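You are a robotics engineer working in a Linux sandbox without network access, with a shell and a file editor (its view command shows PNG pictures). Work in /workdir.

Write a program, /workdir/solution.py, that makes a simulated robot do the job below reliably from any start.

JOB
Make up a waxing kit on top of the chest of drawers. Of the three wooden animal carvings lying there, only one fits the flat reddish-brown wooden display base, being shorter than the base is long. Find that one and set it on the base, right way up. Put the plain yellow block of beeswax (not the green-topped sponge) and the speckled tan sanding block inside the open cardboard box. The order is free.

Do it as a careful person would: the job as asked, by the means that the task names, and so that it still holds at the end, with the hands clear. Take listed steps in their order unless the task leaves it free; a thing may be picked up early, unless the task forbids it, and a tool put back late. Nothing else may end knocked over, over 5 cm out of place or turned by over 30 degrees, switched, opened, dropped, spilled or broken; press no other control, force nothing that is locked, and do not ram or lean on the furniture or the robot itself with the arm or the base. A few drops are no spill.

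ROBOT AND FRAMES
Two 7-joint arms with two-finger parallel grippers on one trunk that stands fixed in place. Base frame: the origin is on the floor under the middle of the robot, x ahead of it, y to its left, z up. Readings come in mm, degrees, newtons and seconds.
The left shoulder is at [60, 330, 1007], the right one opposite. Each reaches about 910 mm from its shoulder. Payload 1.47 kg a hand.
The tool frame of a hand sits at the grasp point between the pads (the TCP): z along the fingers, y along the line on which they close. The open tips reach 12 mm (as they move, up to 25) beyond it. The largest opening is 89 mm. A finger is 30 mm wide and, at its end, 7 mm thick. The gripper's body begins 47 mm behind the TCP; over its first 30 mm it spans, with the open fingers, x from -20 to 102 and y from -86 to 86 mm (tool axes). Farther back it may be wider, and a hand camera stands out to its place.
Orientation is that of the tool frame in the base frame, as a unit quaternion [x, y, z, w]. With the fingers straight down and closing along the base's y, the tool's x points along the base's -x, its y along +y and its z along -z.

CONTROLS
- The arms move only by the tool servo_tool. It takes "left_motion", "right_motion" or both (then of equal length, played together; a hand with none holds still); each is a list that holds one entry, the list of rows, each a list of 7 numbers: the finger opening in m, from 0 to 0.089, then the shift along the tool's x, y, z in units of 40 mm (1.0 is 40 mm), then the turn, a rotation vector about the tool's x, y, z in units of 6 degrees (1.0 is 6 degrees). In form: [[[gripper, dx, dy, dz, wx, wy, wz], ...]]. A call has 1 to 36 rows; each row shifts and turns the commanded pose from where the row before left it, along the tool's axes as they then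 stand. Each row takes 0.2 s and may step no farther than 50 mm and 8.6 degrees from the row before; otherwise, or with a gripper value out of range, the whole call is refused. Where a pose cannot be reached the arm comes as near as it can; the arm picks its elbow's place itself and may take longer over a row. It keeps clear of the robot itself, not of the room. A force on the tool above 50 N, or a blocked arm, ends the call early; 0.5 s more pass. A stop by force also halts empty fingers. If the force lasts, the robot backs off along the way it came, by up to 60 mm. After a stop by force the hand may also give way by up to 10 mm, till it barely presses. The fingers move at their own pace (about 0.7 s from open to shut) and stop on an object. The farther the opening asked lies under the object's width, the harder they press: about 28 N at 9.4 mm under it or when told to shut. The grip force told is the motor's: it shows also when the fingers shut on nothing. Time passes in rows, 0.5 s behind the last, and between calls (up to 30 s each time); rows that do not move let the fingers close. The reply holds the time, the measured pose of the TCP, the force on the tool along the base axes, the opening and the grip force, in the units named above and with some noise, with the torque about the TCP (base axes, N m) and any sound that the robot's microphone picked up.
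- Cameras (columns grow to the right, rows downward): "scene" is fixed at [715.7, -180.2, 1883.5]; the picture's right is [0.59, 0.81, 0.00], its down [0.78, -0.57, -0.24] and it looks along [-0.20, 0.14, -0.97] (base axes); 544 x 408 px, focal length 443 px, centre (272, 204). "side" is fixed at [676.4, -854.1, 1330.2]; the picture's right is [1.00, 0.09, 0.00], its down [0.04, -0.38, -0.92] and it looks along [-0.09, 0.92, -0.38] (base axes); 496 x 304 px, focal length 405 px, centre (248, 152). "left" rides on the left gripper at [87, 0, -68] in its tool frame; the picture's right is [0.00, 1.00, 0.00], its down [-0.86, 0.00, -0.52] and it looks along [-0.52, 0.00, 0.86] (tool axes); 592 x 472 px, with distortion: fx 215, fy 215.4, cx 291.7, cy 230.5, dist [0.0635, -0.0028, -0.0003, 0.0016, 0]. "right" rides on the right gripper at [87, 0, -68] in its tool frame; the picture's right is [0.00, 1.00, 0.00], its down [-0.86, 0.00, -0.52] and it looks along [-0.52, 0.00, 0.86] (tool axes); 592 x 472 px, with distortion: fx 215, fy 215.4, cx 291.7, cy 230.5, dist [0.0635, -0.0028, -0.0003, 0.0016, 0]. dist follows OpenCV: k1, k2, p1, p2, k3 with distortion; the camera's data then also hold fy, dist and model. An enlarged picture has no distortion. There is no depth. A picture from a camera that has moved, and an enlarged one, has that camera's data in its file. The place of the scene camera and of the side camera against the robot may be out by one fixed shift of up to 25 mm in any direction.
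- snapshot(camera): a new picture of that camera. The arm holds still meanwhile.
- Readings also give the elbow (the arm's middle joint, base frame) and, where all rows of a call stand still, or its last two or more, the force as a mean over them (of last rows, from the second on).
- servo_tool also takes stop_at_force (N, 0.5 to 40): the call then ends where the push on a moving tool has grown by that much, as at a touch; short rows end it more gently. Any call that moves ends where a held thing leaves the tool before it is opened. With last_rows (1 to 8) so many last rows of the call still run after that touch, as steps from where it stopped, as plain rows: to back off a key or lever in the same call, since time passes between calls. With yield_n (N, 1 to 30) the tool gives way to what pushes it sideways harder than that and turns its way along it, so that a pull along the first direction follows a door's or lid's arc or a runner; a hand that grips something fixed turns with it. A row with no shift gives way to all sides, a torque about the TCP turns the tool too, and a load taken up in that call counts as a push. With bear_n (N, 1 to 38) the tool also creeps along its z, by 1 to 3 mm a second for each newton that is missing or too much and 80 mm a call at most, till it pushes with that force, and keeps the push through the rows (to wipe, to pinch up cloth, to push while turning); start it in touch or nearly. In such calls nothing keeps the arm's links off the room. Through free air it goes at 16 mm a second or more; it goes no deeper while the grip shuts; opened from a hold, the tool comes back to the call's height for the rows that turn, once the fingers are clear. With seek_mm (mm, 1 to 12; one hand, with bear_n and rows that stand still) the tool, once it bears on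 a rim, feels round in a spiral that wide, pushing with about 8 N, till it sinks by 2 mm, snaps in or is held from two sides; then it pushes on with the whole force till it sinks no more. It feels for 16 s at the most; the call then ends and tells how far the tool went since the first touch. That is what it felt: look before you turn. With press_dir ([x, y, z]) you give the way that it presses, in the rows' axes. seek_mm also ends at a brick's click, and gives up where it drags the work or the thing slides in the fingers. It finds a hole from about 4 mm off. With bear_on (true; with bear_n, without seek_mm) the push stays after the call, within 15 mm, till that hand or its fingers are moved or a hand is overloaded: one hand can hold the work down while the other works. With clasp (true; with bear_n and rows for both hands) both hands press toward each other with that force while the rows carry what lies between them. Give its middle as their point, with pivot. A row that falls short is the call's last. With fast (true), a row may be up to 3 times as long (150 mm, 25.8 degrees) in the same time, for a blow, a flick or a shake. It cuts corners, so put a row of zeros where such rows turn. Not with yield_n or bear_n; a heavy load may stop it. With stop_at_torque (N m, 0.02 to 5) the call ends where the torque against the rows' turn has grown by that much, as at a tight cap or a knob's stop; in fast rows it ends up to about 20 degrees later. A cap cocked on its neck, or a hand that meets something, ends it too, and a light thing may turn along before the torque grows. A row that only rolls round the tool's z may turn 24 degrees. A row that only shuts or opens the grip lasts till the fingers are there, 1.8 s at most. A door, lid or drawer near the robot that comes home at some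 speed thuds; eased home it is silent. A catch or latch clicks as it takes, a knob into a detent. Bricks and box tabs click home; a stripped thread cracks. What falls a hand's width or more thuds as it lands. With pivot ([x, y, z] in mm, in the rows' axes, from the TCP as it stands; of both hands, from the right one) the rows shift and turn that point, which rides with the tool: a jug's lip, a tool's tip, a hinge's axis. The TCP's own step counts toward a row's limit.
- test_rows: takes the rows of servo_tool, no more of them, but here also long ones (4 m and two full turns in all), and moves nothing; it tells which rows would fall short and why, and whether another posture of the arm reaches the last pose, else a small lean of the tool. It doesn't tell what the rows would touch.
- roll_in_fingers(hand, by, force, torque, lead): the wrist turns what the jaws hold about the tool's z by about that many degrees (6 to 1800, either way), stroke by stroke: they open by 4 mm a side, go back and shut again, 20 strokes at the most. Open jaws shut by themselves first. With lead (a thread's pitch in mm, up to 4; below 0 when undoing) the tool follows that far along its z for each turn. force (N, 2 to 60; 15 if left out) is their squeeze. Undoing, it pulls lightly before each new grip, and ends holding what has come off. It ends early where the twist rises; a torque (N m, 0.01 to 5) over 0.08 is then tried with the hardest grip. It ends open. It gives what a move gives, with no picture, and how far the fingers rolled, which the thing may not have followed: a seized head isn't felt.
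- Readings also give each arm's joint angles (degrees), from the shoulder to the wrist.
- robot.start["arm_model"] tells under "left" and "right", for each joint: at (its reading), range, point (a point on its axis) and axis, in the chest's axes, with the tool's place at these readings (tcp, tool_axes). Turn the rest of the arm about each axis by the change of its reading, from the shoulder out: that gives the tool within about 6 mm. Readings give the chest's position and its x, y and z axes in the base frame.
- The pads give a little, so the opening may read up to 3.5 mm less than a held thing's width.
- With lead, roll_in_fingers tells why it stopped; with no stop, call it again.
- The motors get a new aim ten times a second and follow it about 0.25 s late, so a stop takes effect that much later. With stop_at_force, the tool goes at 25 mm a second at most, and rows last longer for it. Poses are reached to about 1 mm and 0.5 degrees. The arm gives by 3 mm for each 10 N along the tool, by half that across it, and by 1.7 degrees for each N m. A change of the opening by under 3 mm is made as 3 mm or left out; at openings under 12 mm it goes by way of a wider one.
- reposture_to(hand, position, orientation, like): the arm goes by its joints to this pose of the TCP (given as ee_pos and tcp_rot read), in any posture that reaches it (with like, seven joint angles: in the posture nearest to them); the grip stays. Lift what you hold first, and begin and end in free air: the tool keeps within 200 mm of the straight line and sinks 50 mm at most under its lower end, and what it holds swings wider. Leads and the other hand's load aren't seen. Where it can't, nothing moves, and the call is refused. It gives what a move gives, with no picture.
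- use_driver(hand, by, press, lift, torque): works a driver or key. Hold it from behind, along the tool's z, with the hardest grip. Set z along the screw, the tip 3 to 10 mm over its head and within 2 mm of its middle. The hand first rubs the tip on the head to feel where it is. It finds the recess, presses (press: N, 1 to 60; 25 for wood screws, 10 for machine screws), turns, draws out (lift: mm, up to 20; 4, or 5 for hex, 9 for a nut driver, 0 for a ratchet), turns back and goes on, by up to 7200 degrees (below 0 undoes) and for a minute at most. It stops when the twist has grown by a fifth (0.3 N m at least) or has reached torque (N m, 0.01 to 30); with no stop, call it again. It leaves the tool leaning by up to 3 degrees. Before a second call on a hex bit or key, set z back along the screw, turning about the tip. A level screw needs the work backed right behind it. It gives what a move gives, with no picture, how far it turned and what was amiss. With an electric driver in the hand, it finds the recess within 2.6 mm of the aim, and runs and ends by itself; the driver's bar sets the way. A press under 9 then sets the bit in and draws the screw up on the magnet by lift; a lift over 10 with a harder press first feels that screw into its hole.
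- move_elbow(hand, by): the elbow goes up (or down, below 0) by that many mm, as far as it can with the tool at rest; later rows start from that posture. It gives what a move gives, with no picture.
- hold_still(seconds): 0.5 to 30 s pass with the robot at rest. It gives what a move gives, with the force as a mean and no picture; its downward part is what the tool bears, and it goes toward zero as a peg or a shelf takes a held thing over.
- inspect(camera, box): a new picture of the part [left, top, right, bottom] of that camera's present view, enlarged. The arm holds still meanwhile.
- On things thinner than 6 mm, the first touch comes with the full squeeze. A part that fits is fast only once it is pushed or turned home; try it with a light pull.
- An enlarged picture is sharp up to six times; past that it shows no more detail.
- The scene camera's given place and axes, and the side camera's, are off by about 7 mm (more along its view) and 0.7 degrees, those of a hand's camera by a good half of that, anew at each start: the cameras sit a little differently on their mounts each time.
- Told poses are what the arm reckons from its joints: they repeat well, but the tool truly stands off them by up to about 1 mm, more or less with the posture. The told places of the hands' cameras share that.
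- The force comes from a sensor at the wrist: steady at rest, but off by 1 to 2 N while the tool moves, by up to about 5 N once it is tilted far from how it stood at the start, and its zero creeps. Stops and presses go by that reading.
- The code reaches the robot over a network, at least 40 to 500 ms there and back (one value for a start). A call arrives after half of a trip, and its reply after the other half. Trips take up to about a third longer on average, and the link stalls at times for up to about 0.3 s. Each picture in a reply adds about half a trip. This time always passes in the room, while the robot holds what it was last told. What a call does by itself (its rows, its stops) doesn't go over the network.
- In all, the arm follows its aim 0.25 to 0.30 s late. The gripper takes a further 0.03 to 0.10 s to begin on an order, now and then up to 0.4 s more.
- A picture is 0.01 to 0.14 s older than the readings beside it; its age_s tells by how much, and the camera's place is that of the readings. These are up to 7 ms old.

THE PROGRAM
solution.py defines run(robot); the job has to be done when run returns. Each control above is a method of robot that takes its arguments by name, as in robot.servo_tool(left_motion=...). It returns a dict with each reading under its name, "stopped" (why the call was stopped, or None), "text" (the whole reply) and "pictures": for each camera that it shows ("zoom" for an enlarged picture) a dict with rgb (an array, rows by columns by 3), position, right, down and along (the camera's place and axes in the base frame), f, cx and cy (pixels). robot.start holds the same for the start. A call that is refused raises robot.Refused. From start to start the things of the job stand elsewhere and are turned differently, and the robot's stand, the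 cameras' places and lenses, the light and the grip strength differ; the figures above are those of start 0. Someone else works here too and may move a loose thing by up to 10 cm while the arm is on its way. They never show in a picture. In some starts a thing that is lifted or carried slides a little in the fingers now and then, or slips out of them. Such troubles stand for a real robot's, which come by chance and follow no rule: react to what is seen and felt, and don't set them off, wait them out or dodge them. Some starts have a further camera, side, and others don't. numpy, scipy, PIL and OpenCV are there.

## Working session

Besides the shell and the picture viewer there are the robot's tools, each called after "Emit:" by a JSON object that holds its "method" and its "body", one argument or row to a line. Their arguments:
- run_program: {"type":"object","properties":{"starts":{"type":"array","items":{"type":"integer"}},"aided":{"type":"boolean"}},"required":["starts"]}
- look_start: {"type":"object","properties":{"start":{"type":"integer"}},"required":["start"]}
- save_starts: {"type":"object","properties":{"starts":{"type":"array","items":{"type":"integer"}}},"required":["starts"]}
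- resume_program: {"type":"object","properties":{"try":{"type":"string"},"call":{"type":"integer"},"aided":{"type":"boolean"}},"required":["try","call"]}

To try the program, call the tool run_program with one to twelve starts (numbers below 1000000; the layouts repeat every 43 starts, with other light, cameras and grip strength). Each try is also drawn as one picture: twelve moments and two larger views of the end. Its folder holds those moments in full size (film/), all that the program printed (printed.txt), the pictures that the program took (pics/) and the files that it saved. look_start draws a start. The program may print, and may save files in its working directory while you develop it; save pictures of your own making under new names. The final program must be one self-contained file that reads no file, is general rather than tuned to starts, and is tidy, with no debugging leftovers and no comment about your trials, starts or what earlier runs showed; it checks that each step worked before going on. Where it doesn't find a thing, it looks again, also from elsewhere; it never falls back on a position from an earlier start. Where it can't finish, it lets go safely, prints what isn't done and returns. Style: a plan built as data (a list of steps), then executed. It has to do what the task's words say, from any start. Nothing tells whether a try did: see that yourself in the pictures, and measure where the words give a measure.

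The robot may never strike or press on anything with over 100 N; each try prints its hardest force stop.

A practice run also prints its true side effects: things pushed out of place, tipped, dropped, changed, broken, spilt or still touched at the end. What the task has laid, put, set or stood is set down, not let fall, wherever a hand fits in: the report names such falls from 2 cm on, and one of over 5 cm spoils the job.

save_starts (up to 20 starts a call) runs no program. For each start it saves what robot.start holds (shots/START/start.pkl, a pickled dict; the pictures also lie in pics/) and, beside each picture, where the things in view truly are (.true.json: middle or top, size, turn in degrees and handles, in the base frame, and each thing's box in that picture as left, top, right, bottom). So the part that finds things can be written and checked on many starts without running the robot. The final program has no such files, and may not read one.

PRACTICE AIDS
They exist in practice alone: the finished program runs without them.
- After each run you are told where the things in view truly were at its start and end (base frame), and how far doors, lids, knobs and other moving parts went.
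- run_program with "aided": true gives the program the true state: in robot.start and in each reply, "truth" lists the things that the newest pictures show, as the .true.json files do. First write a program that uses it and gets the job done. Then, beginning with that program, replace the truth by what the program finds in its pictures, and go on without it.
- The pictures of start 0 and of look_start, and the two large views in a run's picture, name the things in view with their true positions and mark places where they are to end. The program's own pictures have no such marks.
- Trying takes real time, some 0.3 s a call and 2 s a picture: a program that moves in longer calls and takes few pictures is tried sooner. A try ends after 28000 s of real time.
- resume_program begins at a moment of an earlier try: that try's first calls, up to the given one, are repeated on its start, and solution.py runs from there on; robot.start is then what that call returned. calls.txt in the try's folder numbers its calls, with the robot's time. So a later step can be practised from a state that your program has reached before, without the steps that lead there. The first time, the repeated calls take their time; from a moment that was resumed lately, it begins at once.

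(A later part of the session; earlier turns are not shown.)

View /workdir/view/g.png

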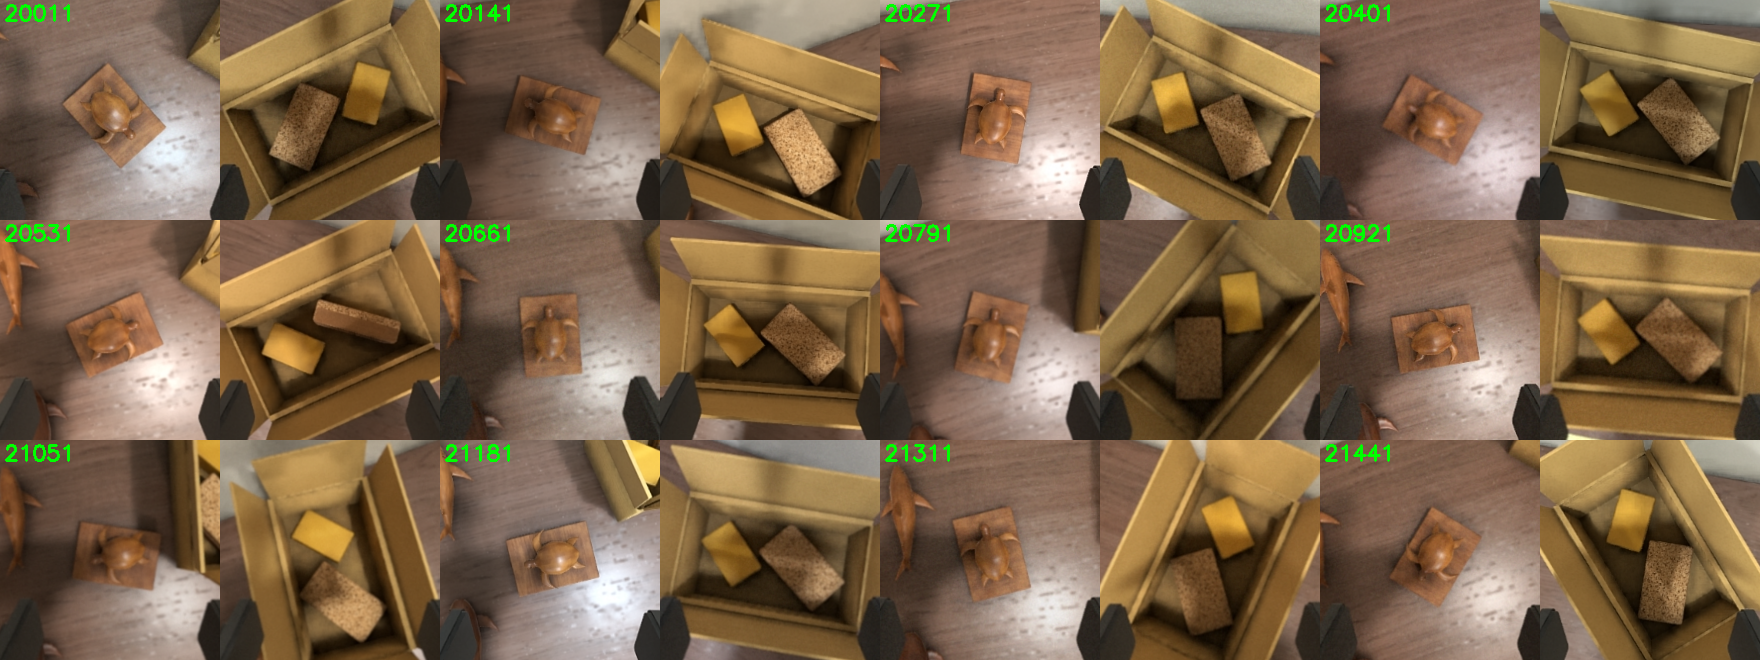

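Emit:
{"method": "run_program", "body": {
  "starts": [21571,21701,21831,21961,22091,22221,22351,22481,22611,22741,22871,23001]
}}

```text
start 21571: the program ran to its end; ended at 302 s after 143 calls; force stops 0; side effects: none; picture: runs/049_start21571/film.png
truly, at the start (base frame, mm): wooden turtle carving middle [532.0, 161.0, 872.0], turned 94.0 degrees; sanded display base middle [826.0, 182.0, 870.0], turned -61.0 degrees; beeswax block middle [613.0, -123.0, 872.0], turned -61.0 degrees; small mailer box top [855.0, -49.0, 863.0], turned 3.0 degrees; sanding block middle [776.0, -264.0, 875.0], turned 32.0 degrees; dolphin price label middle [532.0, -45.0, 861.0], turned -90.0 degrees; turtle price label middle [532.0, 5.0, 861.0], turned -90.0 degrees; pasteboard of price labels middle [548.0, -20.0, 861.0], turned 0.0 degrees; shark price label middle [564.0, -45.0, 861.0], turned -90.0 degrees; whale price label middle [564.0, 5.0, 861.0], turned -90.0 degrees
truly, at the end (base frame, mm): wooden turtle carving middle [828.0, 185.0, 892.0], turned -152.0 degrees; sanded display base middle [825.0, 183.0, 870.0], turned -61.0 degrees; beeswax block middle [909.0, -35.0, 876.0], turned 50.0 degrees; small mailer box top [854.0, -47.0, 863.0], turned 3.0 degrees; sanding block middle [811.0, -46.0, 879.0], turned 43.0 degrees
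truly, parts that move: small mailer box first short flap turns from 0 (shut) to 110 (open) degrees: 98 at the start, 98 to 98.1 on the way, 98.1 at the end; small mailer box back long flap turns from 0 (shut) to 110 (open) degrees: 100 at the start, 100 to 100.5 on the way, 100.5 at the end; small mailer box front long flap turns from 0 (shut) to 110 (open) degrees: 104 at the start, 95.5 to 104 on the way, 101.3 at the end; small mailer box second short flap turns from 0 (shut) to 110 (open) degrees: 102 at the start, 102 to 102.1 on the way, 102.1 at the end; top chest drawer slides from 0 (shut) to 393 (open) mm: 0 at the start, 0 to 0 on the way, 0 at the end
The waxing kit is made up.

start 21701: the program ran to its end; ended at 358 s after 181 calls; force stops 0; side effects: none; picture: runs/049_start21701/film.png
truly, at the start (base frame, mm): wooden turtle carving middle [604.0, 6.0, 872.0], turned -151.0 degrees; sanded display base middle [780.0, 105.0, 870.0], turned 0.0 degrees; beeswax block middle [652.0, -236.0, 872.0], turned 166.0 degrees; small mailer box top [831.0, -113.0, 863.0], turned 48.0 degrees; sanding block middle [598.0, -388.0, 875.0], turned -163.0 degrees; turtle price label middle [622.0, -110.0, 861.0], turned -90.0 degrees; dolphin price label middle [622.0, -160.0, 861.0], turned -90.0 degrees; wooden stock whale carving middle [680.0, 255.0, 879.0], turned 0.0 degrees
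truly, at the end (base frame, mm): wooden turtle carving middle [782.0, 103.0, 892.0], turned 102.0 degrees; sanded display base middle [780.0, 105.0, 870.0], turned 0.0 degrees; beeswax block middle [874.0, -76.0, 876.0], turned 0.0 degrees; small mailer box top [830.0, -115.0, 863.0], turned 48.0 degrees; sanding block middle [805.0, -148.0, 879.0], turned -172.0 degrees
truly, parts that move: small mailer box back long flap turns from 0 (shut) to 110 (open) degrees: 100 at the start, 100 to 101.2 on the way, 100.8 at the end; small mailer box second short flap turns from 0 (shut) to 110 (open) degrees: 102 at the start, 102 to 102.1 on the way, 102.1 at the end; small mailer box first short flap turns from 0 (shut) to 110 (open) degrees: 98 at the start, 98 to 98.1 on the way, 98.1 at the end; small mailer box front long flap turns from 0 (shut) to 110 (open) degrees: 104 at the start, 104 to 104.2 on the way, 104.2 at the end; top chest drawer slides from 0 (shut) to 393 (open) mm: 0 at the start, 0 to 0 on the way, 0 at the end
Trying to put the sanding block in the box: the sanding block is not where it was.
The waxing kit is made up.

start 21831: the program ran to its end; ended at 371 s after 188 calls; force stops 0; side effects: none; picture: runs/049_start21831/film.png
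truly, at the start (base frame, mm): wooden turtle carving middle [625.0, 80.0, 872.0], turned -97.0 degrees; sanded display base middle [758.0, 112.0, 870.0], turned -154.0 degrees; beeswax block middle [653.0, -252.0, 872.0], turned 1.0 degrees; small mailer box top [849.0, -139.0, 863.0], turned 172.0 degrees; sanding block middle [641.0, -366.0, 875.0], turned -31.0 degrees; turtle price label middle [572.0, -98.0, 861.0], turned -90.0 degrees; whale price label middle [604.0, -98.0, 861.0], turned -90.0 degrees; pasteboard of price labels middle [588.0, -123.0, 861.0], turned 0.0 degrees; dolphin price label middle [572.0, -148.0, 861.0], turned -90.0 degrees; wooden stock whale carving middle [630.0, 267.0, 879.0], turned 0.0 degrees; shark price label middle [604.0, -148.0, 861.0], turned -90.0 degrees
truly, at the end (base frame, mm): wooden turtle carving middle [759.0, 113.0, 892.0], turned -65.0 degrees; sanded display base middle [758.0, 112.0, 870.0], turned -154.0 degrees; beeswax block middle [905.0, -146.0, 876.0], turned 38.0 degrees; small mailer box top [847.0, -140.0, 863.0], turned 171.0 degrees; sanding block middle [807.0, -133.0, 879.0], turned 30.0 degrees
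truly, parts that move: small mailer box second short flap turns from 0 (shut) to 110 (open) degrees: 102 at the start, 100.7 to 102 on the way, 100.9 at the end; small mailer box back long flap turns from 0 (shut) to 110 (open) degrees: 100 at the start, 100 to 100.2 on the way, 100.2 at the end; small mailer box front long flap turns from 0 (shut) to 110 (open) degrees: 104 at the start, 104 to 104.8 on the way, 104.8 at the end; small mailer box first short flap turns from 0 (shut) to 110 (open) degrees: 98 at the start, 98 to 99.3 on the way, 99.3 at the end; top chest drawer slides from 0 (shut) to 393 (open) mm: 0 at the start, 0 to 0 on the way, 0 at the end; second chest drawer slides from 0 (shut) to 393 (open) mm: 0 at the start, 0 to 0 on the way, 0 at the end
Trying to put the beeswax in the box: the beeswax slipped out of the fingers.
Trying to put the beeswax in the box: the beeswax slipped out of the fingers.
The waxing kit is made up.

start 21961: the program ran to its end; ended at 276 s after 152 calls; force stops 0; side effects: none; picture: runs/049_start21961/film.png
truly, at the start (base frame, mm): wooden turtle carving middle [563.0, -7.0, 872.0], turned -57.0 degrees; sanded display base middle [730.0, 47.0, 870.0], turned 0.0 degrees; beeswax block middle [611.0, -291.0, 872.0], turned 157.0 degrees; small mailer box top [823.0, -189.0, 863.0], turned -137.0 degrees; sanding block middle [689.0, -416.0, 875.0], turned 91.0 degrees; dolphin price label middle [572.0, -218.0, 861.0], turned -90.0 degrees; turtle price label middle [572.0, -168.0, 861.0], turned -90.0 degrees; pasteboard of price labels middle [588.0, -193.0, 861.0], turned 0.0 degrees
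truly, at the end (base frame, mm): wooden turtle carving middle [731.0, 49.0, 892.0], turned -90.0 degrees; sanded display base middle [730.0, 47.0, 870.0], turned 0.0 degrees; beeswax block middle [868.0, -152.0, 876.0], turned -4.0 degrees; small mailer box top [822.0, -188.0, 863.0], turned -138.0 degrees; sanding block middle [794.0, -215.0, 879.0], turned -178.0 degrees; dolphin price label middle [572.0, -218.0, 861.0], turned -90.0 degrees
truly, parts that move: small mailer box front long flap turns from 0 (shut) to 110 (open) degrees: 104 at the start, 99.5 to 104 on the way, 99.5 at the end; small mailer box second short flap turns from 0 (shut) to 110 (open) degrees: 102 at the start, 102 to 102.1 on the way, 102.1 at the end; small mailer box first short flap turns from 0 (shut) to 110 (open) degrees: 98 at the start, 98 to 99.7 on the way, 99.7 at the end; small mailer box back long flap turns from 0 (shut) to 110 (open) degrees: 100 at the start, 100 to 100.2 on the way, 100.2 at the end; top chest drawer slides from 0 (shut) to 393 (open) mm: 0 at the start, 0 to 0 on the way, 0 at the end; second chest drawer slides from 0 (shut) to 393 (open) mm: 0 at the start, 0 to 0 on the way, 0 at the end
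The waxing kit is made up.

start 22091: the program ran to its end; ended at 227 s after 129 calls; force stops 0; side effects: none; picture: runs/049_start22091/film.png
truly, at the start (base frame, mm): wooden turtle carving middle [358.0, 513.0, 872.0], turned 92.0 degrees; sanded display base middle [463.0, 725.0, 870.0], turned 54.0 degrees; beeswax block middle [531.0, 443.0, 872.0], turned -39.0 degrees; small mailer box top [771.0, 520.0, 863.0], turned -39.0 degrees; sanding block middle [721.0, 208.0, 875.0], turned 114.0 degrees; turtle price label middle [408.0, 415.0, 861.0], turned -45.0 degrees; whale price label middle [431.0, 438.0, 861.0], turned -45.0 degrees; pasteboard of price labels middle [437.0, 409.0, 861.0], turned 45.0 degrees; dolphin price label middle [443.0, 380.0, 861.0], turned -45.0 degrees; shark price label middle [466.0, 402.0, 861.0], turned -45.0 degrees; wooden stock whale carving middle [191.0, 714.0, 879.0], turned 45.0 degrees; small mailer box first short flap middle [681.0, 592.0, 969.0], turned to 98.0 degrees (shut 0.0, open 110.0); small mailer box front long flap middle [726.0, 464.0, 973.0], turned to 104.0 degrees (shut 0.0, open 110.0)
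truly, at the end (base frame, mm): wooden turtle carving middle [466.0, 724.0, 892.0], turned 144.0 degrees; sanded display base middle [463.0, 725.0, 870.0], turned 54.0 degrees; beeswax block middle [818.0, 486.0, 876.0], turned 7.0 degrees; small mailer box top [769.0, 522.0, 863.0], turned -40.0 degrees; sanding block middle [741.0, 548.0, 879.0], turned 179.0 degrees; turtle price label middle [408.0, 415.0, 861.0], turned -45.0 degrees; dolphin price label middle [443.0, 380.0, 861.0], turned -45.0 degrees; pasteboard of price labels middle [437.0, 409.0, 861.0], turned 45.0 degrees; whale price label middle [431.0, 438.0, 861.0], turned -45.0 degrees; shark price label middle [466.0, 402.0, 861.0], turned -45.0 degrees
truly, parts that move: small mailer box first short flap turns from 0 (shut) to 110 (open) degrees: 98 at the start, 98 to 101.3 on the way, 99.6 at the end; small mailer box front long flap turns from 0 (shut) to 110 (open) degrees: 104 at the start, 104 to 104.1 on the way, 104.1 at the end; small mailer box second short flap turns from 0 (shut) to 110 (open) degrees: 102 at the start, 102 to 102.8 on the way, 102.8 at the end; small mailer box back long flap turns from 0 (shut) to 110 (open) degrees: 100 at the start, 100 to 103.1 on the way, 103.1 at the end; top chest drawer slides from 0 (shut) to 393 (open) mm: 0 at the start, 0 to 0 on the way, 0 at the end; second chest drawer slides from 0 (shut) to 393 (open) mm: 0 at the start, 0 to 0 on the way, 0 at the end
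The waxing kit is made up.

start 22221: the program ran to its end; ended at 281 s after 150 calls; force stops 0; side effects: none; picture: runs/049_start22221/film.png
truly, at the start (base frame, mm): wooden turtle carving middle [542.0, 66.0, 872.0], turned -78.0 degrees; sanded display base middle [804.0, 163.0, 870.0], turned -11.0 degrees; beeswax block middle [533.0, -253.0, 872.0], turned 41.0 degrees; small mailer box top [852.0, -162.0, 863.0], turned -126.0 degrees; sanding block middle [656.0, -247.0, 875.0], turned 24.0 degrees
truly, at the end (base frame, mm): wooden turtle carving middle [805.0, 163.0, 892.0], turned -76.0 degrees; sanded display base middle [804.0, 163.0, 870.0], turned -11.0 degrees; beeswax block middle [892.0, -122.0, 876.0], turned 7.0 degrees; small mailer box top [853.0, -164.0, 863.0], turned -126.0 degrees; sanding block middle [831.0, -197.0, 879.0], turned 14.0 degrees
truly, parts that move: small mailer box front long flap turns from 0 (shut) to 110 (open) degrees: 104 at the start, 100.7 to 104 on the way, 100.8 at the end; small mailer box second short flap turns from 0 (shut) to 110 (open) degrees: 102 at the start, 102 to 102.1 on the way, 102.1 at the end; small mailer box first short flap turns from 0 (shut) to 110 (open) degrees: 98 at the start, 98 to 98.3 on the way, 98.3 at the end; small mailer box back long flap turns from 0 (shut) to 110 (open) degrees: 100 at the start, 100 to 100.9 on the way, 100.9 at the end; top chest drawer slides from 0 (shut) to 393 (open) mm: 0 at the start, 0 to 0 on the way, 0 at the end
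The waxing kit is made up.

start 22351: the program ran to its end; ended at 342 s after 171 calls; force stops 0; side effects: none; picture: runs/049_start22351/film.png
truly, at the start (base frame, mm): wooden turtle carving middle [655.0, 123.0, 872.0], turned -107.0 degrees; sanded display base middle [816.0, 149.0, 870.0], turned 90.0 degrees; beeswax block middle [673.0, -218.0, 872.0], turned -145.0 degrees; small mailer box top [864.0, -67.0, 863.0], turned -131.0 degrees; sanding block middle [850.0, -271.0, 875.0], turned -177.0 degrees
truly, at the end (base frame, mm): wooden turtle carving middle [816.0, 149.0, 892.0], turned -1.0 degrees; sanded display base middle [816.0, 149.0, 870.0], turned 90.0 degrees; beeswax block middle [906.0, -27.0, 876.0], turned -178.0 degrees; small mailer box top [864.0, -67.0, 863.0], turned -131.0 degrees; sanding block middle [840.0, -99.0, 879.0], turned -171.0 degrees
truly, parts that move: small mailer box front long flap turns from 0 (shut) to 110 (open) degrees: 104 at the start, 100.9 to 104 on the way, 101.4 at the end; small mailer box second short flap turns from 0 (shut) to 110 (open) degrees: 102 at the start, 102 to 102.1 on the way, 102.1 at the end; small mailer box first short flap turns from 0 (shut) to 110 (open) degrees: 98 at the start, 98 to 100 on the way, 100 at the end; small mailer box back long flap turns from 0 (shut) to 110 (open) degrees: 100 at the start, 100 to 102.1 on the way, 102.1 at the end; top chest drawer slides from 0 (shut) to 393 (open) mm: 0 at the start, 0 to 0 on the way, 0 at the end
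The waxing kit is made up.

start 22481: the program ran to its end; ended at 270 s after 151 calls; force stops 0; side effects: none; picture: runs/049_start22481/film.png
truly, at the start (base frame, mm): wooden turtle carving middle [590.0, 104.0, 872.0], turned 95.0 degrees; sanded display base middle [842.0, 94.0, 870.0], turned 138.0 degrees; beeswax block middle [640.0, -368.0, 872.0], turned -31.0 degrees; small mailer box top [767.0, -151.0, 863.0], turned -93.0 degrees; sanding block middle [895.0, -401.0, 875.0], turned -125.0 degrees; small mailer box front long flap middle [694.0, -147.0, 973.0], turned to 104.0 degrees (shut 0.0, open 110.0)
truly, at the end (base frame, mm): wooden turtle carving middle [846.0, 96.0, 892.0], turned -158.0 degrees; sanded display base middle [842.0, 94.0, 870.0], turned 138.0 degrees; beeswax block middle [774.0, -94.0, 876.0], turned 39.0 degrees; small mailer box top [766.0, -150.0, 863.0], turned -94.0 degrees; sanding block middle [763.0, -192.0, 879.0], turned -134.0 degrees
truly, parts that move: small mailer box front long flap turns from 0 (shut) to 110 (open) degrees: 104 at the start, 100.9 to 104 on the way, 101.2 at the end; small mailer box first short flap turns from 0 (shut) to 110 (open) degrees: 98 at the start, 98 to 98.9 on the way, 98.9 at the end; small mailer box back long flap turns from 0 (shut) to 110 (open) degrees: 100 at the start, 100 to 100 on the way, 100 at the end; small mailer box second short flap turns from 0 (shut) to 110 (open) degrees: 102 at the start, 102 to 102.1 on the way, 102.1 at the end; top chest drawer slides from 0 (shut) to 393 (open) mm: 0 at the start, 0 to 0 on the way, 0 at the end
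The waxing kit is made up.

start 22611: the program ran to its end; ended at 212 s after 105 calls; force stops 0; side effects: none; picture: runs/049_start22611/film.png
truly, at the start (base frame, mm): wooden turtle carving middle [592.0, 95.0, 872.0], turned 21.0 degrees; sanded display base middle [796.0, 77.0, 870.0], turned 166.0 degrees; beeswax block middle [520.0, -184.0, 872.0], turned 83.0 degrees; small mailer box top [726.0, -145.0, 863.0], turned 87.0 degrees; sanding block middle [582.0, -324.0, 875.0], turned 88.0 degrees; dolphin price label middle [572.0, -176.0, 861.0], turned -90.0 degrees; small mailer box back long flap middle [656.0, -141.0, 973.0], turned to 100.0 degrees (shut 0.0, open 110.0); turtle price label middle [572.0, -126.0, 861.0], turned -90.0 degrees; pasteboard of price labels middle [588.0, -151.0, 861.0], turned 0.0 degrees; shark price label middle [604.0, -176.0, 861.0], turned -90.0 degrees; wooden stock whale carving middle [630.0, 239.0, 879.0], turned 0.0 degrees; whale price label middle [604.0, -126.0, 861.0], turned -90.0 degrees; small mailer box second short flap middle [733.0, -29.0, 968.0], turned to 102.0 degrees (shut 0.0, open 110.0); small mailer box first short flap middle [719.0, -259.0, 969.0], turned to 98.0 degrees (shut 0.0, open 110.0)
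truly, at the end (base frame, mm): wooden turtle carving middle [796.0, 77.0, 892.0], turned -80.0 degrees; sanded display base middle [796.0, 77.0, 870.0], turned 166.0 degrees; beeswax block middle [735.0, -90.0, 876.0], turned 39.0 degrees; small mailer box top [727.0, -145.0, 863.0], turned 87.0 degrees; sanding block middle [726.0, -186.0, 879.0], turned 47.0 degrees; small mailer box back long flap middle [657.0, -141.0, 973.0], turned to 100.0 degrees (shut 0.0, open 110.0)
truly, parts that move: small mailer box back long flap turns from 0 (shut) to 110 (open) degrees: 100 at the start, 100 to 100 on the way, 100 at the end; small mailer box second short flap turns from 0 (shut) to 110 (open) degrees: 102 at the start, 102 to 102 on the way, 102 at the end; small mailer box first short flap turns from 0 (shut) to 110 (open) degrees: 98 at the start, 98 to 98 on the way, 98 at the end; small mailer box front long flap turns from 0 (shut) to 110 (open) degrees: 104 at the start, 104 to 104.5 on the way, 104.5 at the end; top chest drawer slides from 0 (shut) to 393 (open) mm: 0 at the start, 0 to 0 on the way, 0 at the end
The waxing kit is made up.

start 22741: the program ran to its end; ended at 331 s after 150 calls; force stops 0; side effects: none; picture: runs/049_start22741/film.png
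truly, at the start (base frame, mm): wooden turtle carving middle [601.0, 223.0, 872.0], turned 11.0 degrees; sanded display base middle [748.0, 197.0, 870.0], turned -145.0 degrees; beeswax block middle [541.0, -206.0, 872.0], turned 153.0 degrees; small mailer box top [825.0, -94.0, 863.0], turned -135.0 degrees; sanding block middle [689.0, -365.0, 875.0], turned 83.0 degrees; turtle price label middle [572.0, -14.0, 861.0], turned -90.0 degrees; dolphin price label middle [572.0, -64.0, 861.0], turned -90.0 degrees; pasteboard of price labels middle [588.0, -39.0, 861.0], turned 0.0 degrees; whale price label middle [604.0, -14.0, 861.0], turned -90.0 degrees; shark price label middle [604.0, -64.0, 861.0], turned -90.0 degrees; small mailer box second short flap middle [743.0, -176.0, 968.0], turned to 102.0 degrees (shut 0.0, open 110.0)
truly, at the end (base frame, mm): wooden turtle carving middle [747.0, 200.0, 892.0], turned -56.0 degrees; sanded display base middle [748.0, 197.0, 870.0], turned -145.0 degrees; beeswax block middle [871.0, -55.0, 876.0], turned 178.0 degrees; small mailer box top [827.0, -93.0, 863.0], turned -135.0 degrees; sanding block middle [801.0, -122.0, 879.0], turned 6.0 degrees
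truly, parts that move: small mailer box second short flap turns from 0 (shut) to 110 (open) degrees: 102 at the start, 102 to 102.1 on the way, 102.1 at the end; small mailer box front long flap turns from 0 (shut) to 110 (open) degrees: 104 at the start, 100.7 to 104 on the way, 101 at the end; small mailer box first short flap turns from 0 (shut) to 110 (open) degrees: 98 at the start, 97.8 to 98.6 on the way, 98.6 at the end; small mailer box back long flap turns from 0 (shut) to 110 (open) degrees: 100 at the start, 100 to 100.5 on the way, 100.5 at the end; top chest drawer slides from 0 (shut) to 393 (open) mm: 0 at the start, 0 to 0 on the way, 0 at the end
Trying to put the sanding block in the box: the sanding block is not to be seen where it was.
The waxing kit is made up.

start 22871: the program ran to its end; ended at 297 s after 162 calls; force stops 0; side effects: none; picture: runs/049_start22871/film.png
truly, at the start (base frame, mm): wooden turtle carving middle [595.0, 54.0, 872.0], turned 176.0 degrees; sanded display base middle [791.0, 159.0, 870.0], turned -25.0 degrees; beeswax block middle [747.0, -98.0, 872.0], turned 49.0 degrees; small mailer box top [848.0, -275.0, 863.0], turned 33.0 degrees; sanding block middle [596.0, -395.0, 875.0], turned 53.0 degrees; dolphin price label middle [587.0, -95.0, 861.0], turned -90.0 degrees; turtle price label middle [587.0, -45.0, 861.0], turned -90.0 degrees; pasteboard of price labels middle [603.0, -70.0, 861.0], turned 0.0 degrees; shark price label middle [619.0, -95.0, 861.0], turned -90.0 degrees
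truly, at the end (base frame, mm): wooden turtle carving middle [794.0, 162.0, 892.0], turned -127.0 degrees; sanded display base middle [791.0, 159.0, 870.0], turned -25.0 degrees; beeswax block middle [899.0, -247.0, 876.0], turned -15.0 degrees; small mailer box top [847.0, -276.0, 863.0], turned 32.0 degrees; sanding block middle [813.0, -297.0, 879.0], turned -8.0 degrees
truly, parts that move: small mailer box back long flap turns from 0 (shut) to 110 (open) degrees: 100 at the start, 100 to 101.4 on the way, 100.9 at the end; small mailer box first short flap turns from 0 (shut) to 110 (open) degrees: 98 at the start, 98 to 98 on the way, 98 at the end; small mailer box front long flap turns from 0 (shut) to 110 (open) degrees: 104 at the start, 103.9 to 104 on the way, 104 at the end; small mailer box second short flap turns from 0 (shut) to 110 (open) degrees: 102 at the start, 102 to 103.6 on the way, 103.6 at the end; top chest drawer slides from 0 (shut) to 393 (open) mm: 0 at the start, 0 to 0 on the way, 0 at the end; second chest drawer slides from 0 (shut) to 393 (open) mm: 0 at the start, 0 to 0 on the way, 0 at the end
Trying to set the carving that fits on the display base: the short carving is not where it was.
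The waxing kit is made up.

start 23001: the program ran to its end; ended at 327 s after 172 calls; force stops 0; side effects: none; picture: runs/049_start23001/film.png
truly, at the start (base frame, mm): wooden turtle carving middle [575.0, 204.0, 872.0], turned 127.0 degrees; sanded display base middle [827.0, 171.0, 870.0], turned -80.0 degrees; beeswax block middle [733.0, -316.0, 872.0], turned -174.0 degrees; small mailer box top [836.0, -88.0, 863.0], turned 107.0 degrees; sanding block middle [586.0, -194.0, 875.0], turned 164.0 degrees
truly, at the end (base frame, mm): wooden turtle carving middle [830.0, 172.0, 892.0], turned -170.0 degrees; sanded display base middle [827.0, 171.0, 870.0], turned -80.0 degrees; beeswax block middle [819.0, -29.0, 876.0], turned -120.0 degrees; small mailer box top [833.0, -86.0, 863.0], turned 107.0 degrees; sanding block middle [846.0, -123.0, 879.0], turned 67.0 degrees
truly, parts that move: small mailer box second short flap turns from 0 (shut) to 110 (open) degrees: 102 at the start, 100.7 to 102.1 on the way, 100.7 at the end; small mailer box back long flap turns from 0 (shut) to 110 (open) degrees: 100 at the start, 99.9 to 100 on the way, 100 at the end; small mailer box first short flap turns from 0 (shut) to 110 (open) degrees: 98 at the start, 98 to 98.1 on the way, 98.1 at the end; small mailer box front long flap turns from 0 (shut) to 110 (open) degrees: 104 at the start, 104 to 104.2 on the way, 104.2 at the end; top chest drawer slides from 0 (shut) to 393 (open) mm: 0 at the start, 0 to 0 on the way, 0 at the end; second chest drawer slides from 0 (shut) to 393 (open) mm: 0 at the start, 0 to 0 on the way, 0 at the end
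The waxing kit is made up.
```

Emit:
{"method": "run_program", "body": {
  "starts": [23131,23261,23391,23521,23651,23781,23911,24041,24171,24301]
}}

```text
start 23131: the program ran to its end; ended at 382 s after 188 calls; force stops 0; side effects: none; picture: runs/050_start23131/film.png
truly, at the start (base frame, mm): wooden turtle carving middle [628.0, 160.0, 872.0], turned -22.0 degrees; sanded display base middle [811.0, 150.0, 870.0], turned 113.0 degrees; beeswax block middle [764.0, -55.0, 872.0], turned -113.0 degrees; small mailer box top [827.0, -260.0, 863.0], turned 93.0 degrees; sanding block middle [659.0, -376.0, 875.0], turned 15.0 degrees; dolphin price label middle [622.0, -110.0, 861.0], turned -90.0 degrees; turtle price label middle [622.0, -60.0, 861.0], turned -90.0 degrees; pasteboard of price labels middle [638.0, -85.0, 861.0], turned 0.0 degrees; shark price label middle [654.0, -110.0, 861.0], turned -90.0 degrees; whale price label middle [654.0, -60.0, 861.0], turned -90.0 degrees
truly, at the end (base frame, mm): wooden turtle carving middle [811.0, 150.0, 892.0], turned 23.0 degrees; sanded display base middle [811.0, 150.0, 870.0], turned 113.0 degrees; beeswax block middle [834.0, -317.0, 876.0], turned 141.0 degrees; small mailer box top [827.0, -258.0, 863.0], turned 93.0 degrees; sanding block middle [826.0, -219.0, 879.0], turned -47.0 degrees
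truly, parts that move: small mailer box second short flap turns from 0 (shut) to 110 (open) degrees: 102 at the start, 100.8 to 102 on the way, 100.9 at the end; small mailer box back long flap turns from 0 (shut) to 110 (open) degrees: 100 at the start, 99.9 to 100 on the way, 100 at the end; small mailer box front long flap turns from 0 (shut) to 110 (open) degrees: 104 at the start, 104 to 106 on the way, 106 at the end; small mailer box first short flap turns from 0 (shut) to 110 (open) degrees: 98 at the start, 98 to 102.5 on the way, 102.5 at the end; top chest drawer slides from 0 (shut) to 393 (open) mm: 0 at the start, 0 to 0 on the way, 0 at the end; second chest drawer slides from 0 (shut) to 393 (open) mm: 0 at the start, 0 to 0 on the way, 0 at the end
Trying to put the sanding block in the box: the fingers met something on the way to the sanding block.
The waxing kit is made up.

start 23261: the program ran to its end; ended at 274 s after 136 calls; force stops 0; side effects: none; picture: runs/050_start23261/film.png
truly, at the start (base frame, mm): wooden turtle carving middle [610.0, 162.0, 872.0], turned 138.0 degrees; sanded display base middle [778.0, 148.0, 870.0], turned 76.0 degrees; beeswax block middle [749.0, -291.0, 872.0], turned 83.0 degrees; small mailer box top [888.0, -96.0, 863.0], turned -81.0 degrees; sanding block middle [562.0, -340.0, 875.0], turned -90.0 degrees; turtle price label middle [572.0, -72.0, 861.0], turned -90.0 degrees; wooden stock whale carving middle [630.0, 293.0, 879.0], turned 0.0 degrees; whale price label middle [604.0, -72.0, 861.0], turned -90.0 degrees; pasteboard of price labels middle [588.0, -97.0, 861.0], turned 0.0 degrees; dolphin price label middle [572.0, -122.0, 861.0], turned -90.0 degrees
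truly, at the end (base frame, mm): wooden turtle carving middle [783.0, 148.0, 892.0], turned 165.0 degrees; sanded display base middle [778.0, 149.0, 870.0], turned 76.0 degrees; beeswax block middle [881.0, -37.0, 876.0], turned 52.0 degrees; small mailer box top [891.0, -97.0, 863.0], turned -81.0 degrees; sanding block middle [895.0, -132.0, 879.0], turned 60.0 degrees
truly, parts that move: small mailer box front long flap turns from 0 (shut) to 110 (open) degrees: 104 at the start, 104 to 105.6 on the way, 105.6 at the end; small mailer box first short flap turns from 0 (shut) to 110 (open) degrees: 98 at the start, 98 to 98.8 on the way, 98.8 at the end; small mailer box second short flap turns from 0 (shut) to 110 (open) degrees: 102 at the start, 100.9 to 102 on the way, 101.3 at the end; small mailer box back long flap turns from 0 (shut) to 110 (open) degrees: 100 at the start, 100 to 100.1 on the way, 100.1 at the end
The waxing kit is made up.

start 23391: the program ran to its end; ended at 271 s after 146 calls; force stops 0; side effects: none; picture: runs/050_start23391/film.png
truly, at the start (base frame, mm): wooden turtle carving middle [588.0, 173.0, 872.0], turned 60.0 degrees; sanded display base middle [765.0, 186.0, 870.0], turned 146.0 degrees; beeswax block middle [556.0, -267.0, 872.0], turned -168.0 degrees; small mailer box top [792.0, -42.0, 863.0], turned 22.0 degrees; sanding block middle [756.0, -302.0, 875.0], turned 4.0 degrees; turtle price label middle [572.0, 0.0, 861.0], turned -90.0 degrees; dolphin price label middle [572.0, -50.0, 861.0], turned -90.0 degrees; pasteboard of price labels middle [588.0, -25.0, 861.0], turned 0.0 degrees; whale price label middle [604.0, 0.0, 861.0], turned -90.0 degrees; small mailer box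 first short flap middle [686.0, -85.0, 969.0], turned to 98.0 degrees (shut 0.0, open 110.0); shark price label middle [604.0, -50.0, 861.0], turned -90.0 degrees; small mailer box back long flap middle [765.0, 23.0, 973.0], turned to 100.0 degrees (shut 0.0, open 110.0)
truly, at the end (base frame, mm): wooden turtle carving middle [764.0, 185.0, 892.0], turned 56.0 degrees; sanded display base middle [765.0, 186.0, 870.0], turned 146.0 degrees; beeswax block middle [848.0, -23.0, 876.0], turned 156.0 degrees; small mailer box top [792.0, -42.0, 863.0], turned 23.0 degrees; sanding block middle [756.0, -59.0, 879.0], turned -17.0 degrees
truly, parts that move: small mailer box first short flap turns from 0 (shut) to 110 (open) degrees: 98 at the start, 98 to 98 on the way, 98 at the end; small mailer box back long flap turns from 0 (shut) to 110 (open) degrees: 100 at the start, 92.4 to 101.8 on the way, 101.3 at the end; small mailer box front long flap turns from 0 (shut) to 110 (open) degrees: 104 at the start, 104 to 104.5 on the way, 104.5 at the end; small mailer box second short flap turns from 0 (shut) to 110 (open) degrees: 102 at the start, 102 to 102.1 on the way, 102.1 at the end; top chest drawer slides from 0 (shut) to 393 (open) mm: 0 at the start, 0 to 0 on the way, 0 at the end
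Trying to set the carving that fits on the display base: the short carving is not where it was.
The waxing kit is made up.

start 23521: the program ran to its end; ended at 308 s after 149 calls; force stops 0; side effects: none; picture: runs/050_start23521/film.png
truly, at the start (base frame, mm): wooden turtle carving middle [541.0, 139.0, 872.0], turned -35.0 degrees; sanded display base middle [700.0, 126.0, 870.0], turned 31.0 degrees; beeswax block middle [618.0, -212.0, 872.0], turned -72.0 degrees; small mailer box top [854.0, -121.0, 863.0], turned 124.0 degrees; sanding block middle [658.0, -303.0, 875.0], turned 2.0 degrees; dolphin price label middle [572.0, -112.0, 861.0], turned -90.0 degrees
truly, at the end (base frame, mm): wooden turtle carving middle [700.0, 128.0, 892.0], turned -60.0 degrees; sanded display base middle [700.0, 126.0, 870.0], turned 31.0 degrees; beeswax block middle [825.0, -70.0, 876.0], turned -105.0 degrees; small mailer box top [852.0, -120.0, 863.0], turned 123.0 degrees; sanding block middle [875.0, -152.0, 879.0], turned 83.0 degrees
truly, parts that move: small mailer box second short flap turns from 0 (shut) to 110 (open) degrees: 102 at the start, 100.7 to 102 on the way, 100.7 at the end; small mailer box back long flap turns from 0 (shut) to 110 (open) degrees: 100 at the start, 100 to 100.5 on the way, 100.5 at the end; small mailer box first short flap turns from 0 (shut) to 110 (open) degrees: 98 at the start, 98 to 98 on the way, 98 at the end; small mailer box front long flap turns from 0 (shut) to 110 (open) degrees: 104 at the start, 104 to 109.4 on the way, 109.4 at the end; top chest drawer slides from 0 (shut) to 393 (open) mm: 0 at the start, 0 to 0 on the way, 0 at the end
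The waxing kit is made up.

start 23651: the program ran to its end; ended at 303 s after 151 calls; force stops 0; side effects: none; picture: runs/050_start23651/film.png
truly, at the start (base frame, mm): wooden turtle carving middle [575.0, 112.0, 872.0], turned 178.0 degrees; sanded display base middle [761.0, 145.0, 870.0], turned 33.0 degrees; beeswax block middle [541.0, -374.0, 872.0], turned 106.0 degrees; small mailer box top [832.0, -142.0, 863.0], turned -27.0 degrees; sanding block middle [762.0, -335.0, 875.0], turned 106.0 degrees; dolphin price label middle [572.0, -98.0, 861.0], turned -90.0 degrees; turtle price label middle [572.0, -48.0, 861.0], turned -90.0 degrees; pasteboard of price labels middle [588.0, -73.0, 861.0], turned 0.0 degrees; shark price label middle [604.0, -98.0, 861.0], turned -90.0 degrees; whale price label middle [604.0, -48.0, 861.0], turned -90.0 degrees; small mailer box first short flap middle [730.0, -90.0, 969.0], turned to 98.0 degrees (shut 0.0, open 110.0)
truly, at the end (base frame, mm): wooden turtle carving middle [764.0, 144.0, 892.0], turned 123.0 degrees; sanded display base middle [761.0, 145.0, 870.0], turned 34.0 degrees; beeswax block middle [780.0, -114.0, 876.0], turned -74.0 degrees; small mailer box top [830.0, -144.0, 863.0], turned -27.0 degrees; sanding block middle [867.0, -161.0, 879.0], turned -66.0 degrees
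truly, parts that move: small mailer box first short flap turns from 0 (shut) to 110 (open) degrees: 98 at the start, 98 to 101.2 on the way, 101.2 at the end; small mailer box front long flap turns from 0 (shut) to 110 (open) degrees: 104 at the start, 104 to 104.1 on the way, 104.1 at the end; small mailer box back long flap turns from 0 (shut) to 110 (open) degrees: 100 at the start, 100 to 101.8 on the way, 101.8 at the end; small mailer box second short flap turns from 0 (shut) to 110 (open) degrees: 102 at the start, 102 to 102.1 on the way, 102.1 at the end; top chest drawer slides from 0 (shut) to 393 (open) mm: 0 at the start, 0 to 0 on the way, 0 at the end; second chest drawer slides from 0 (shut) to 393 (open) mm: 0 at the start, 0 to 0 on the way, 0 at the end
The waxing kit is made up.

start 23781: the program ran to its end; ended at 341 s after 168 calls; force stops 0; side effects: none; picture: runs/050_start23781/film.png
truly, at the start (base frame, mm): wooden turtle carving middle [565.0, 30.0, 872.0], turned -105.0 degrees; sanded display base middle [730.0, 115.0, 870.0], turned 0.0 degrees; beeswax block middle [559.0, -241.0, 872.0], turned 126.0 degrees; small mailer box top [850.0, -325.0, 863.0], turned 24.0 degrees; sanding block middle [666.0, -211.0, 875.0], turned 87.0 degrees; dolphin price label middle [572.0, -150.0, 861.0], turned -90.0 degrees; turtle price label middle [572.0, -100.0, 861.0], turned -90.0 degrees; pasteboard of price labels middle [588.0, -125.0, 861.0], turned 0.0 degrees; shark price label middle [604.0, -150.0, 861.0], turned -90.0 degrees
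truly, at the end (base frame, mm): wooden turtle carving middle [731.0, 117.0, 892.0], turned -91.0 degrees; sanded display base middle [730.0, 115.0, 870.0], turned 0.0 degrees; beeswax block middle [903.0, -306.0, 876.0], turned 157.0 degrees; small mailer box top [848.0, -325.0, 863.0], turned 24.0 degrees; sanding block middle [813.0, -344.0, 879.0], turned -16.0 degrees
truly, parts that move: small mailer box back long flap turns from 0 (shut) to 110 (open) degrees: 100 at the start, 100 to 101.5 on the way, 100.5 at the end; small mailer box first short flap turns from 0 (shut) to 110 (open) degrees: 98 at the start, 98 to 98.1 on the way, 98.1 at the end; small mailer box front long flap turns from 0 (shut) to 110 (open) degrees: 104 at the start, 104 to 105 on the way, 105 at the end; top chest drawer slides from 0 (shut) to 393 (open) mm: 0 at the start, 0 to 0 on the way, 0 at the end; small mailer box second short flap turns from 0 (shut) to 110 (open) degrees: 102 at the start, 102 to 102.1 on the way, 102.1 at the end
Trying to put the sanding block in the box: the sanding block slipped out of the fingers.
The waxing kit is made up.

start 23911: the program ran to its end; ended at 429 s after 211 calls; force stops 0; side effects: none; picture: runs/050_start23911/film.png
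truly, at the start (base frame, mm): wooden turtle carving middle [594.0, 294.0, 872.0], turned -2.0 degrees; sanded display base middle [812.0, 266.0, 870.0], turned -95.0 degrees; beeswax block middle [639.0, -86.0, 872.0], turned 100.0 degrees; small mailer box top [872.0, -59.0, 863.0], turned 171.0 degrees; sanding block middle [586.0, -302.0, 875.0], turned 29.0 degrees; dolphin price label middle [572.0, 3.0, 861.0], turned -90.0 degrees; shark price label middle [604.0, 3.0, 861.0], turned -90.0 degrees; pasteboard of price labels middle [588.0, 28.0, 861.0], turned 0.0 degrees; turtle price label middle [572.0, 53.0, 861.0], turned -90.0 degrees; whale price label middle [604.0, 53.0, 861.0], turned -90.0 degrees
truly, at the end (base frame, mm): wooden turtle carving middle [812.0, 266.0, 892.0], turned -4.0 degrees; sanded display base middle [811.0, 264.0, 870.0], turned -94.0 degrees; beeswax block middle [930.0, -66.0, 876.0], turned 38.0 degrees; small mailer box top [872.0, -61.0, 863.0], turned 170.0 degrees; sanding block middle [832.0, -54.0, 879.0], turned 30.0 degrees
truly, parts that move: small mailer box second short flap turns from 0 (shut) to 110 (open) degrees: 102 at the start, 96.5 to 102.4 on the way, 100.7 at the end; small mailer box front long flap turns from 0 (shut) to 110 (open) degrees: 104 at the start, 104 to 104.1 on the way, 104.1 at the end; small mailer box back long flap turns from 0 (shut) to 110 (open) degrees: 100 at the start, 100 to 100.1 on the way, 100.1 at the end; top chest drawer slides from 0 (shut) to 393 (open) mm: 0 at the start, 0 to 0 on the way, 0 at the end; second chest drawer slides from 0 (shut) to 393 (open) mm: 0 at the start, 0 to 0 on the way, 0 at the end; small mailer box first short flap turns from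 0 (shut) to 110 (open) degrees: 97.2 at the start, 97.2 to 98.6 on the way, 97.5 at the end
Trying to put the sanding block in the box: the sanding block slipped out of the fingers.
Trying to put the beeswax in the box: the beeswax slipped out of the fingers.
Trying to put the beeswax in the box: the beeswax slipped out of the fingers.
The waxing kit is made up.

start 24041: the program ran to its end; ended at 402 s after 233 calls; force stops 0; side effects: none; picture: runs/050_start24041/film.png
truly, at the start (base frame, mm): wooden turtle carving middle [581.0, 87.0, 872.0], turned -82.0 degrees; sanded display base middle [792.0, 205.0, 870.0], turned -22.0 degrees; beeswax block middle [689.0, 19.0, 872.0], turned 84.0 degrees; small mailer box top [793.0, -184.0, 863.0], turned -79.0 degrees; sanding block middle [564.0, -337.0, 875.0], turned -63.0 degrees; dolphin price label middle [572.0, -64.0, 861.0], turned -90.0 degrees; small mailer box front long flap middle [722.0, -198.0, 973.0], turned to 104.0 degrees (shut 0.0, open 110.0)
truly, at the end (base frame, mm): wooden turtle carving middle [790.0, 203.0, 892.0], turned 51.0 degrees; sanded display base middle [792.0, 205.0, 870.0], turned -22.0 degrees; beeswax block middle [800.0, -240.0, 876.0], turned -32.0 degrees; small mailer box top [787.0, -184.0, 863.0], turned -80.0 degrees; sanding block middle [781.0, -145.0, 879.0], turned -40.0 degrees
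truly, parts that move: small mailer box front long flap turns from 0 (shut) to 110 (open) degrees: 104 at the start, 103.9 to 104 on the way, 104 at the end; small mailer box first short flap turns from 0 (shut) to 110 (open) degrees: 98 at the start, 98 to 101.2 on the way, 101.1 at the end; small mailer box back long flap turns from 0 (shut) to 110 (open) degrees: 100 at the start, 100 to 102.7 on the way, 102.7 at the end; small mailer box second short flap turns from 0 (shut) to 110 (open) degrees: 102 at the start, 102 to 102.1 on the way, 102.1 at the end; top chest drawer slides from 0 (shut) to 393 (open) mm: 0 at the start, 0 to 0 on the way, 0 at the end; second chest drawer slides from 0 (shut) to 393 (open) mm: 0 at the start, 0 to 0 on the way, 0 at the end
Trying to set the carving that fits on the display base: the short carving slipped out of the fingers.
Trying to set the carving that fits on the display base: the short carving is not where it was.
Trying to put the beeswax in the box: the beeswax slipped out of the fingers.
Trying to put the beeswax in the box: the beeswax slipped out of the fingers.
Trying to put the beeswax in the box: the beeswax slipped out of the fingers.
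Trying to put the beeswax in the box: the beeswax slipped out of the fingers.
The waxing kit is made up.

start 24171: the program ran to its end; ended at 320 s after 172 calls; force stops 0; side effects: none; picture: runs/050_start24171/film.png
truly, at the start (base frame, mm): wooden turtle carving middle [555.0, 176.0, 872.0], turned -156.0 degrees; sanded display base middle [697.0, 145.0, 870.0], turned -104.0 degrees; beeswax block middle [607.0, -203.0, 872.0], turned -92.0 degrees; small mailer box top [882.0, -60.0, 863.0], turned 76.0 degrees; sanding block middle [714.0, -327.0, 875.0], turned -24.0 degrees; dolphin price label middle [572.0, -110.0, 861.0], turned -90.0 degrees; turtle price label middle [572.0, -60.0, 861.0], turned -90.0 degrees; pasteboard of price labels middle [588.0, -85.0, 861.0], turned 0.0 degrees; shark price label middle [604.0, -110.0, 861.0], turned -90.0 degrees
truly, at the end (base frame, mm): wooden turtle carving middle [700.0, 145.0, 892.0], turned 165.0 degrees; sanded display base middle [697.0, 145.0, 870.0], turned -104.0 degrees; beeswax block middle [902.0, -6.0, 876.0], turned -151.0 degrees; small mailer box top [883.0, -64.0, 863.0], turned 76.0 degrees; sanding block middle [874.0, -103.0, 879.0], turned 36.0 degrees
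truly, parts that move: small mailer box back long flap turns from 0 (shut) to 110 (open) degrees: 100 at the start, 100 to 100.4 on the way, 100.4 at the end; small mailer box second short flap turns from 0 (shut) to 110 (open) degrees: 102 at the start, 102 to 102.1 on the way, 102.1 at the end; small mailer box first short flap turns from 0 (shut) to 110 (open) degrees: 98 at the start, 98 to 101.4 on the way, 100.9 at the end; small mailer box front long flap turns from 0 (shut) to 110 (open) degrees: 104 at the start, 104 to 104.8 on the way, 104.8 at the end; top chest drawer slides from 0 (shut) to 393 (open) mm: 0 at the start, 0 to 0 on the way, 0 at the end; second chest drawer slides from 0 (shut) to 393 (open) mm: 0 at the start, 0 to 0 on the way, 0 at the end
Trying to put the sanding block in the box: the sanding block slipped out of the fingers.
The waxing kit is made up.

start 24301: the program ran to its end; ended at 351 s after 182 calls; force stops 0; side effects: none; picture: runs/050_start24301/film.png
truly, at the start (base frame, mm): wooden turtle carving middle [596.0, 137.0, 872.0], turned -127.0 degrees; sanded display base middle [812.0, 108.0, 870.0], turned 53.0 degrees; beeswax block middle [832.0, -294.0, 872.0], turned -81.0 degrees; small mailer box top [827.0, -81.0, 863.0], turned -157.0 degrees; sanding block middle [719.0, -286.0, 875.0], turned 32.0 degrees; turtle price label middle [622.0, -75.0, 861.0], turned -90.0 degrees; dolphin price label middle [622.0, -125.0, 861.0], turned -90.0 degrees; whale price label middle [654.0, -75.0, 861.0], turned -90.0 degrees; pasteboard of price labels middle [638.0, -100.0, 861.0], turned 0.0 degrees; small mailer box second short flap middle [720.0, -127.0, 968.0], turned to 102.0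 degrees (shut 0.0, open 110.0); shark price label middle [654.0, -125.0, 861.0], turned -90.0 degrees
truly, at the end (base frame, mm): wooden turtle carving middle [815.0, 107.0, 892.0], turned 142.0 degrees; sanded display base middle [812.0, 108.0, 870.0], turned 53.0 degrees; beeswax block middle [882.0, -68.0, 876.0], turned 156.0 degrees; small mailer box top [826.0, -83.0, 863.0], turned -157.0 degrees; sanding block middle [790.0, -101.0, 879.0], turned -17.0 degrees
truly, parts that move: small mailer box second short flap turns from 0 (shut) to 110 (open) degrees: 102 at the start, 102 to 102.1 on the way, 102.1 at the end; small mailer box front long flap turns from 0 (shut) to 110 (open) degrees: 104 at the start, 100.8 to 104 on the way, 101.5 at the end; small mailer box first short flap turns from 0 (shut) to 110 (open) degrees: 98 at the start, 98 to 99.7 on the way, 99.7 at the end; small mailer box back long flap turns from 0 (shut) to 110 (open) degrees: 100 at the start, 100 to 101.5 on the way, 101.5 at the end; top chest drawer slides from 0 (shut) to 393 (open) mm: 0 at the start, 0 to 0 on the way, 0 at the end
Trying to set the carving that fits on the display base: the short carving is not where it was.
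The waxing kit is made up.
```

```bash
cd /workdir; cmp solution.py dev/final_v9.py && echo same; python -m py_compile solution.py && echo ok; wc -l solution.py; ls; cat dev/t_end.py
```

```text
same
ok
1609 solution.py
__pycache__
dev
pics
runs
shots
solution.py
start0
view
from t_card import *
ims=[]
for r in sorted(glob.glob(f'/workdir/runs/{sys.argv[1]}_*')):
    run=r.split('/')[-1]; V=views(run,1)[-2:]; row=[]
    for n,p in V:
        im=M.undistorted(p)[0].astype(np.uint8); row.append(im[110:330,180:400])
    ims.append(label(np.hstack(row).copy(),run[9:]))
save('g.png',tile(ims,4))
```

```bash
cd /workdir/dev; python t_end.py 049 && cp /workdir/view/g.png /workdir/view/g049.png; python t_end.py 050 && cp /workdir/view/g.png /workdir/view/g050.png; ls /workdir/runs | tail -30
```

```text
048_start20531
048_start20661
048_start20791
048_start20921
048_start21051
048_start21181
048_start21311
048_start21441
049_start21571
049_start21701
049_start21831
049_start21961
049_start22091
049_start22221
049_start22351
049_start22481
049_start22611
049_start22741
049_start22871
049_start23001
050_start23131
050_start23261
050_start23391
050_start23521
050_start23651
050_start23781
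050_start23911
050_start24041
050_start24171
050_start24301
```

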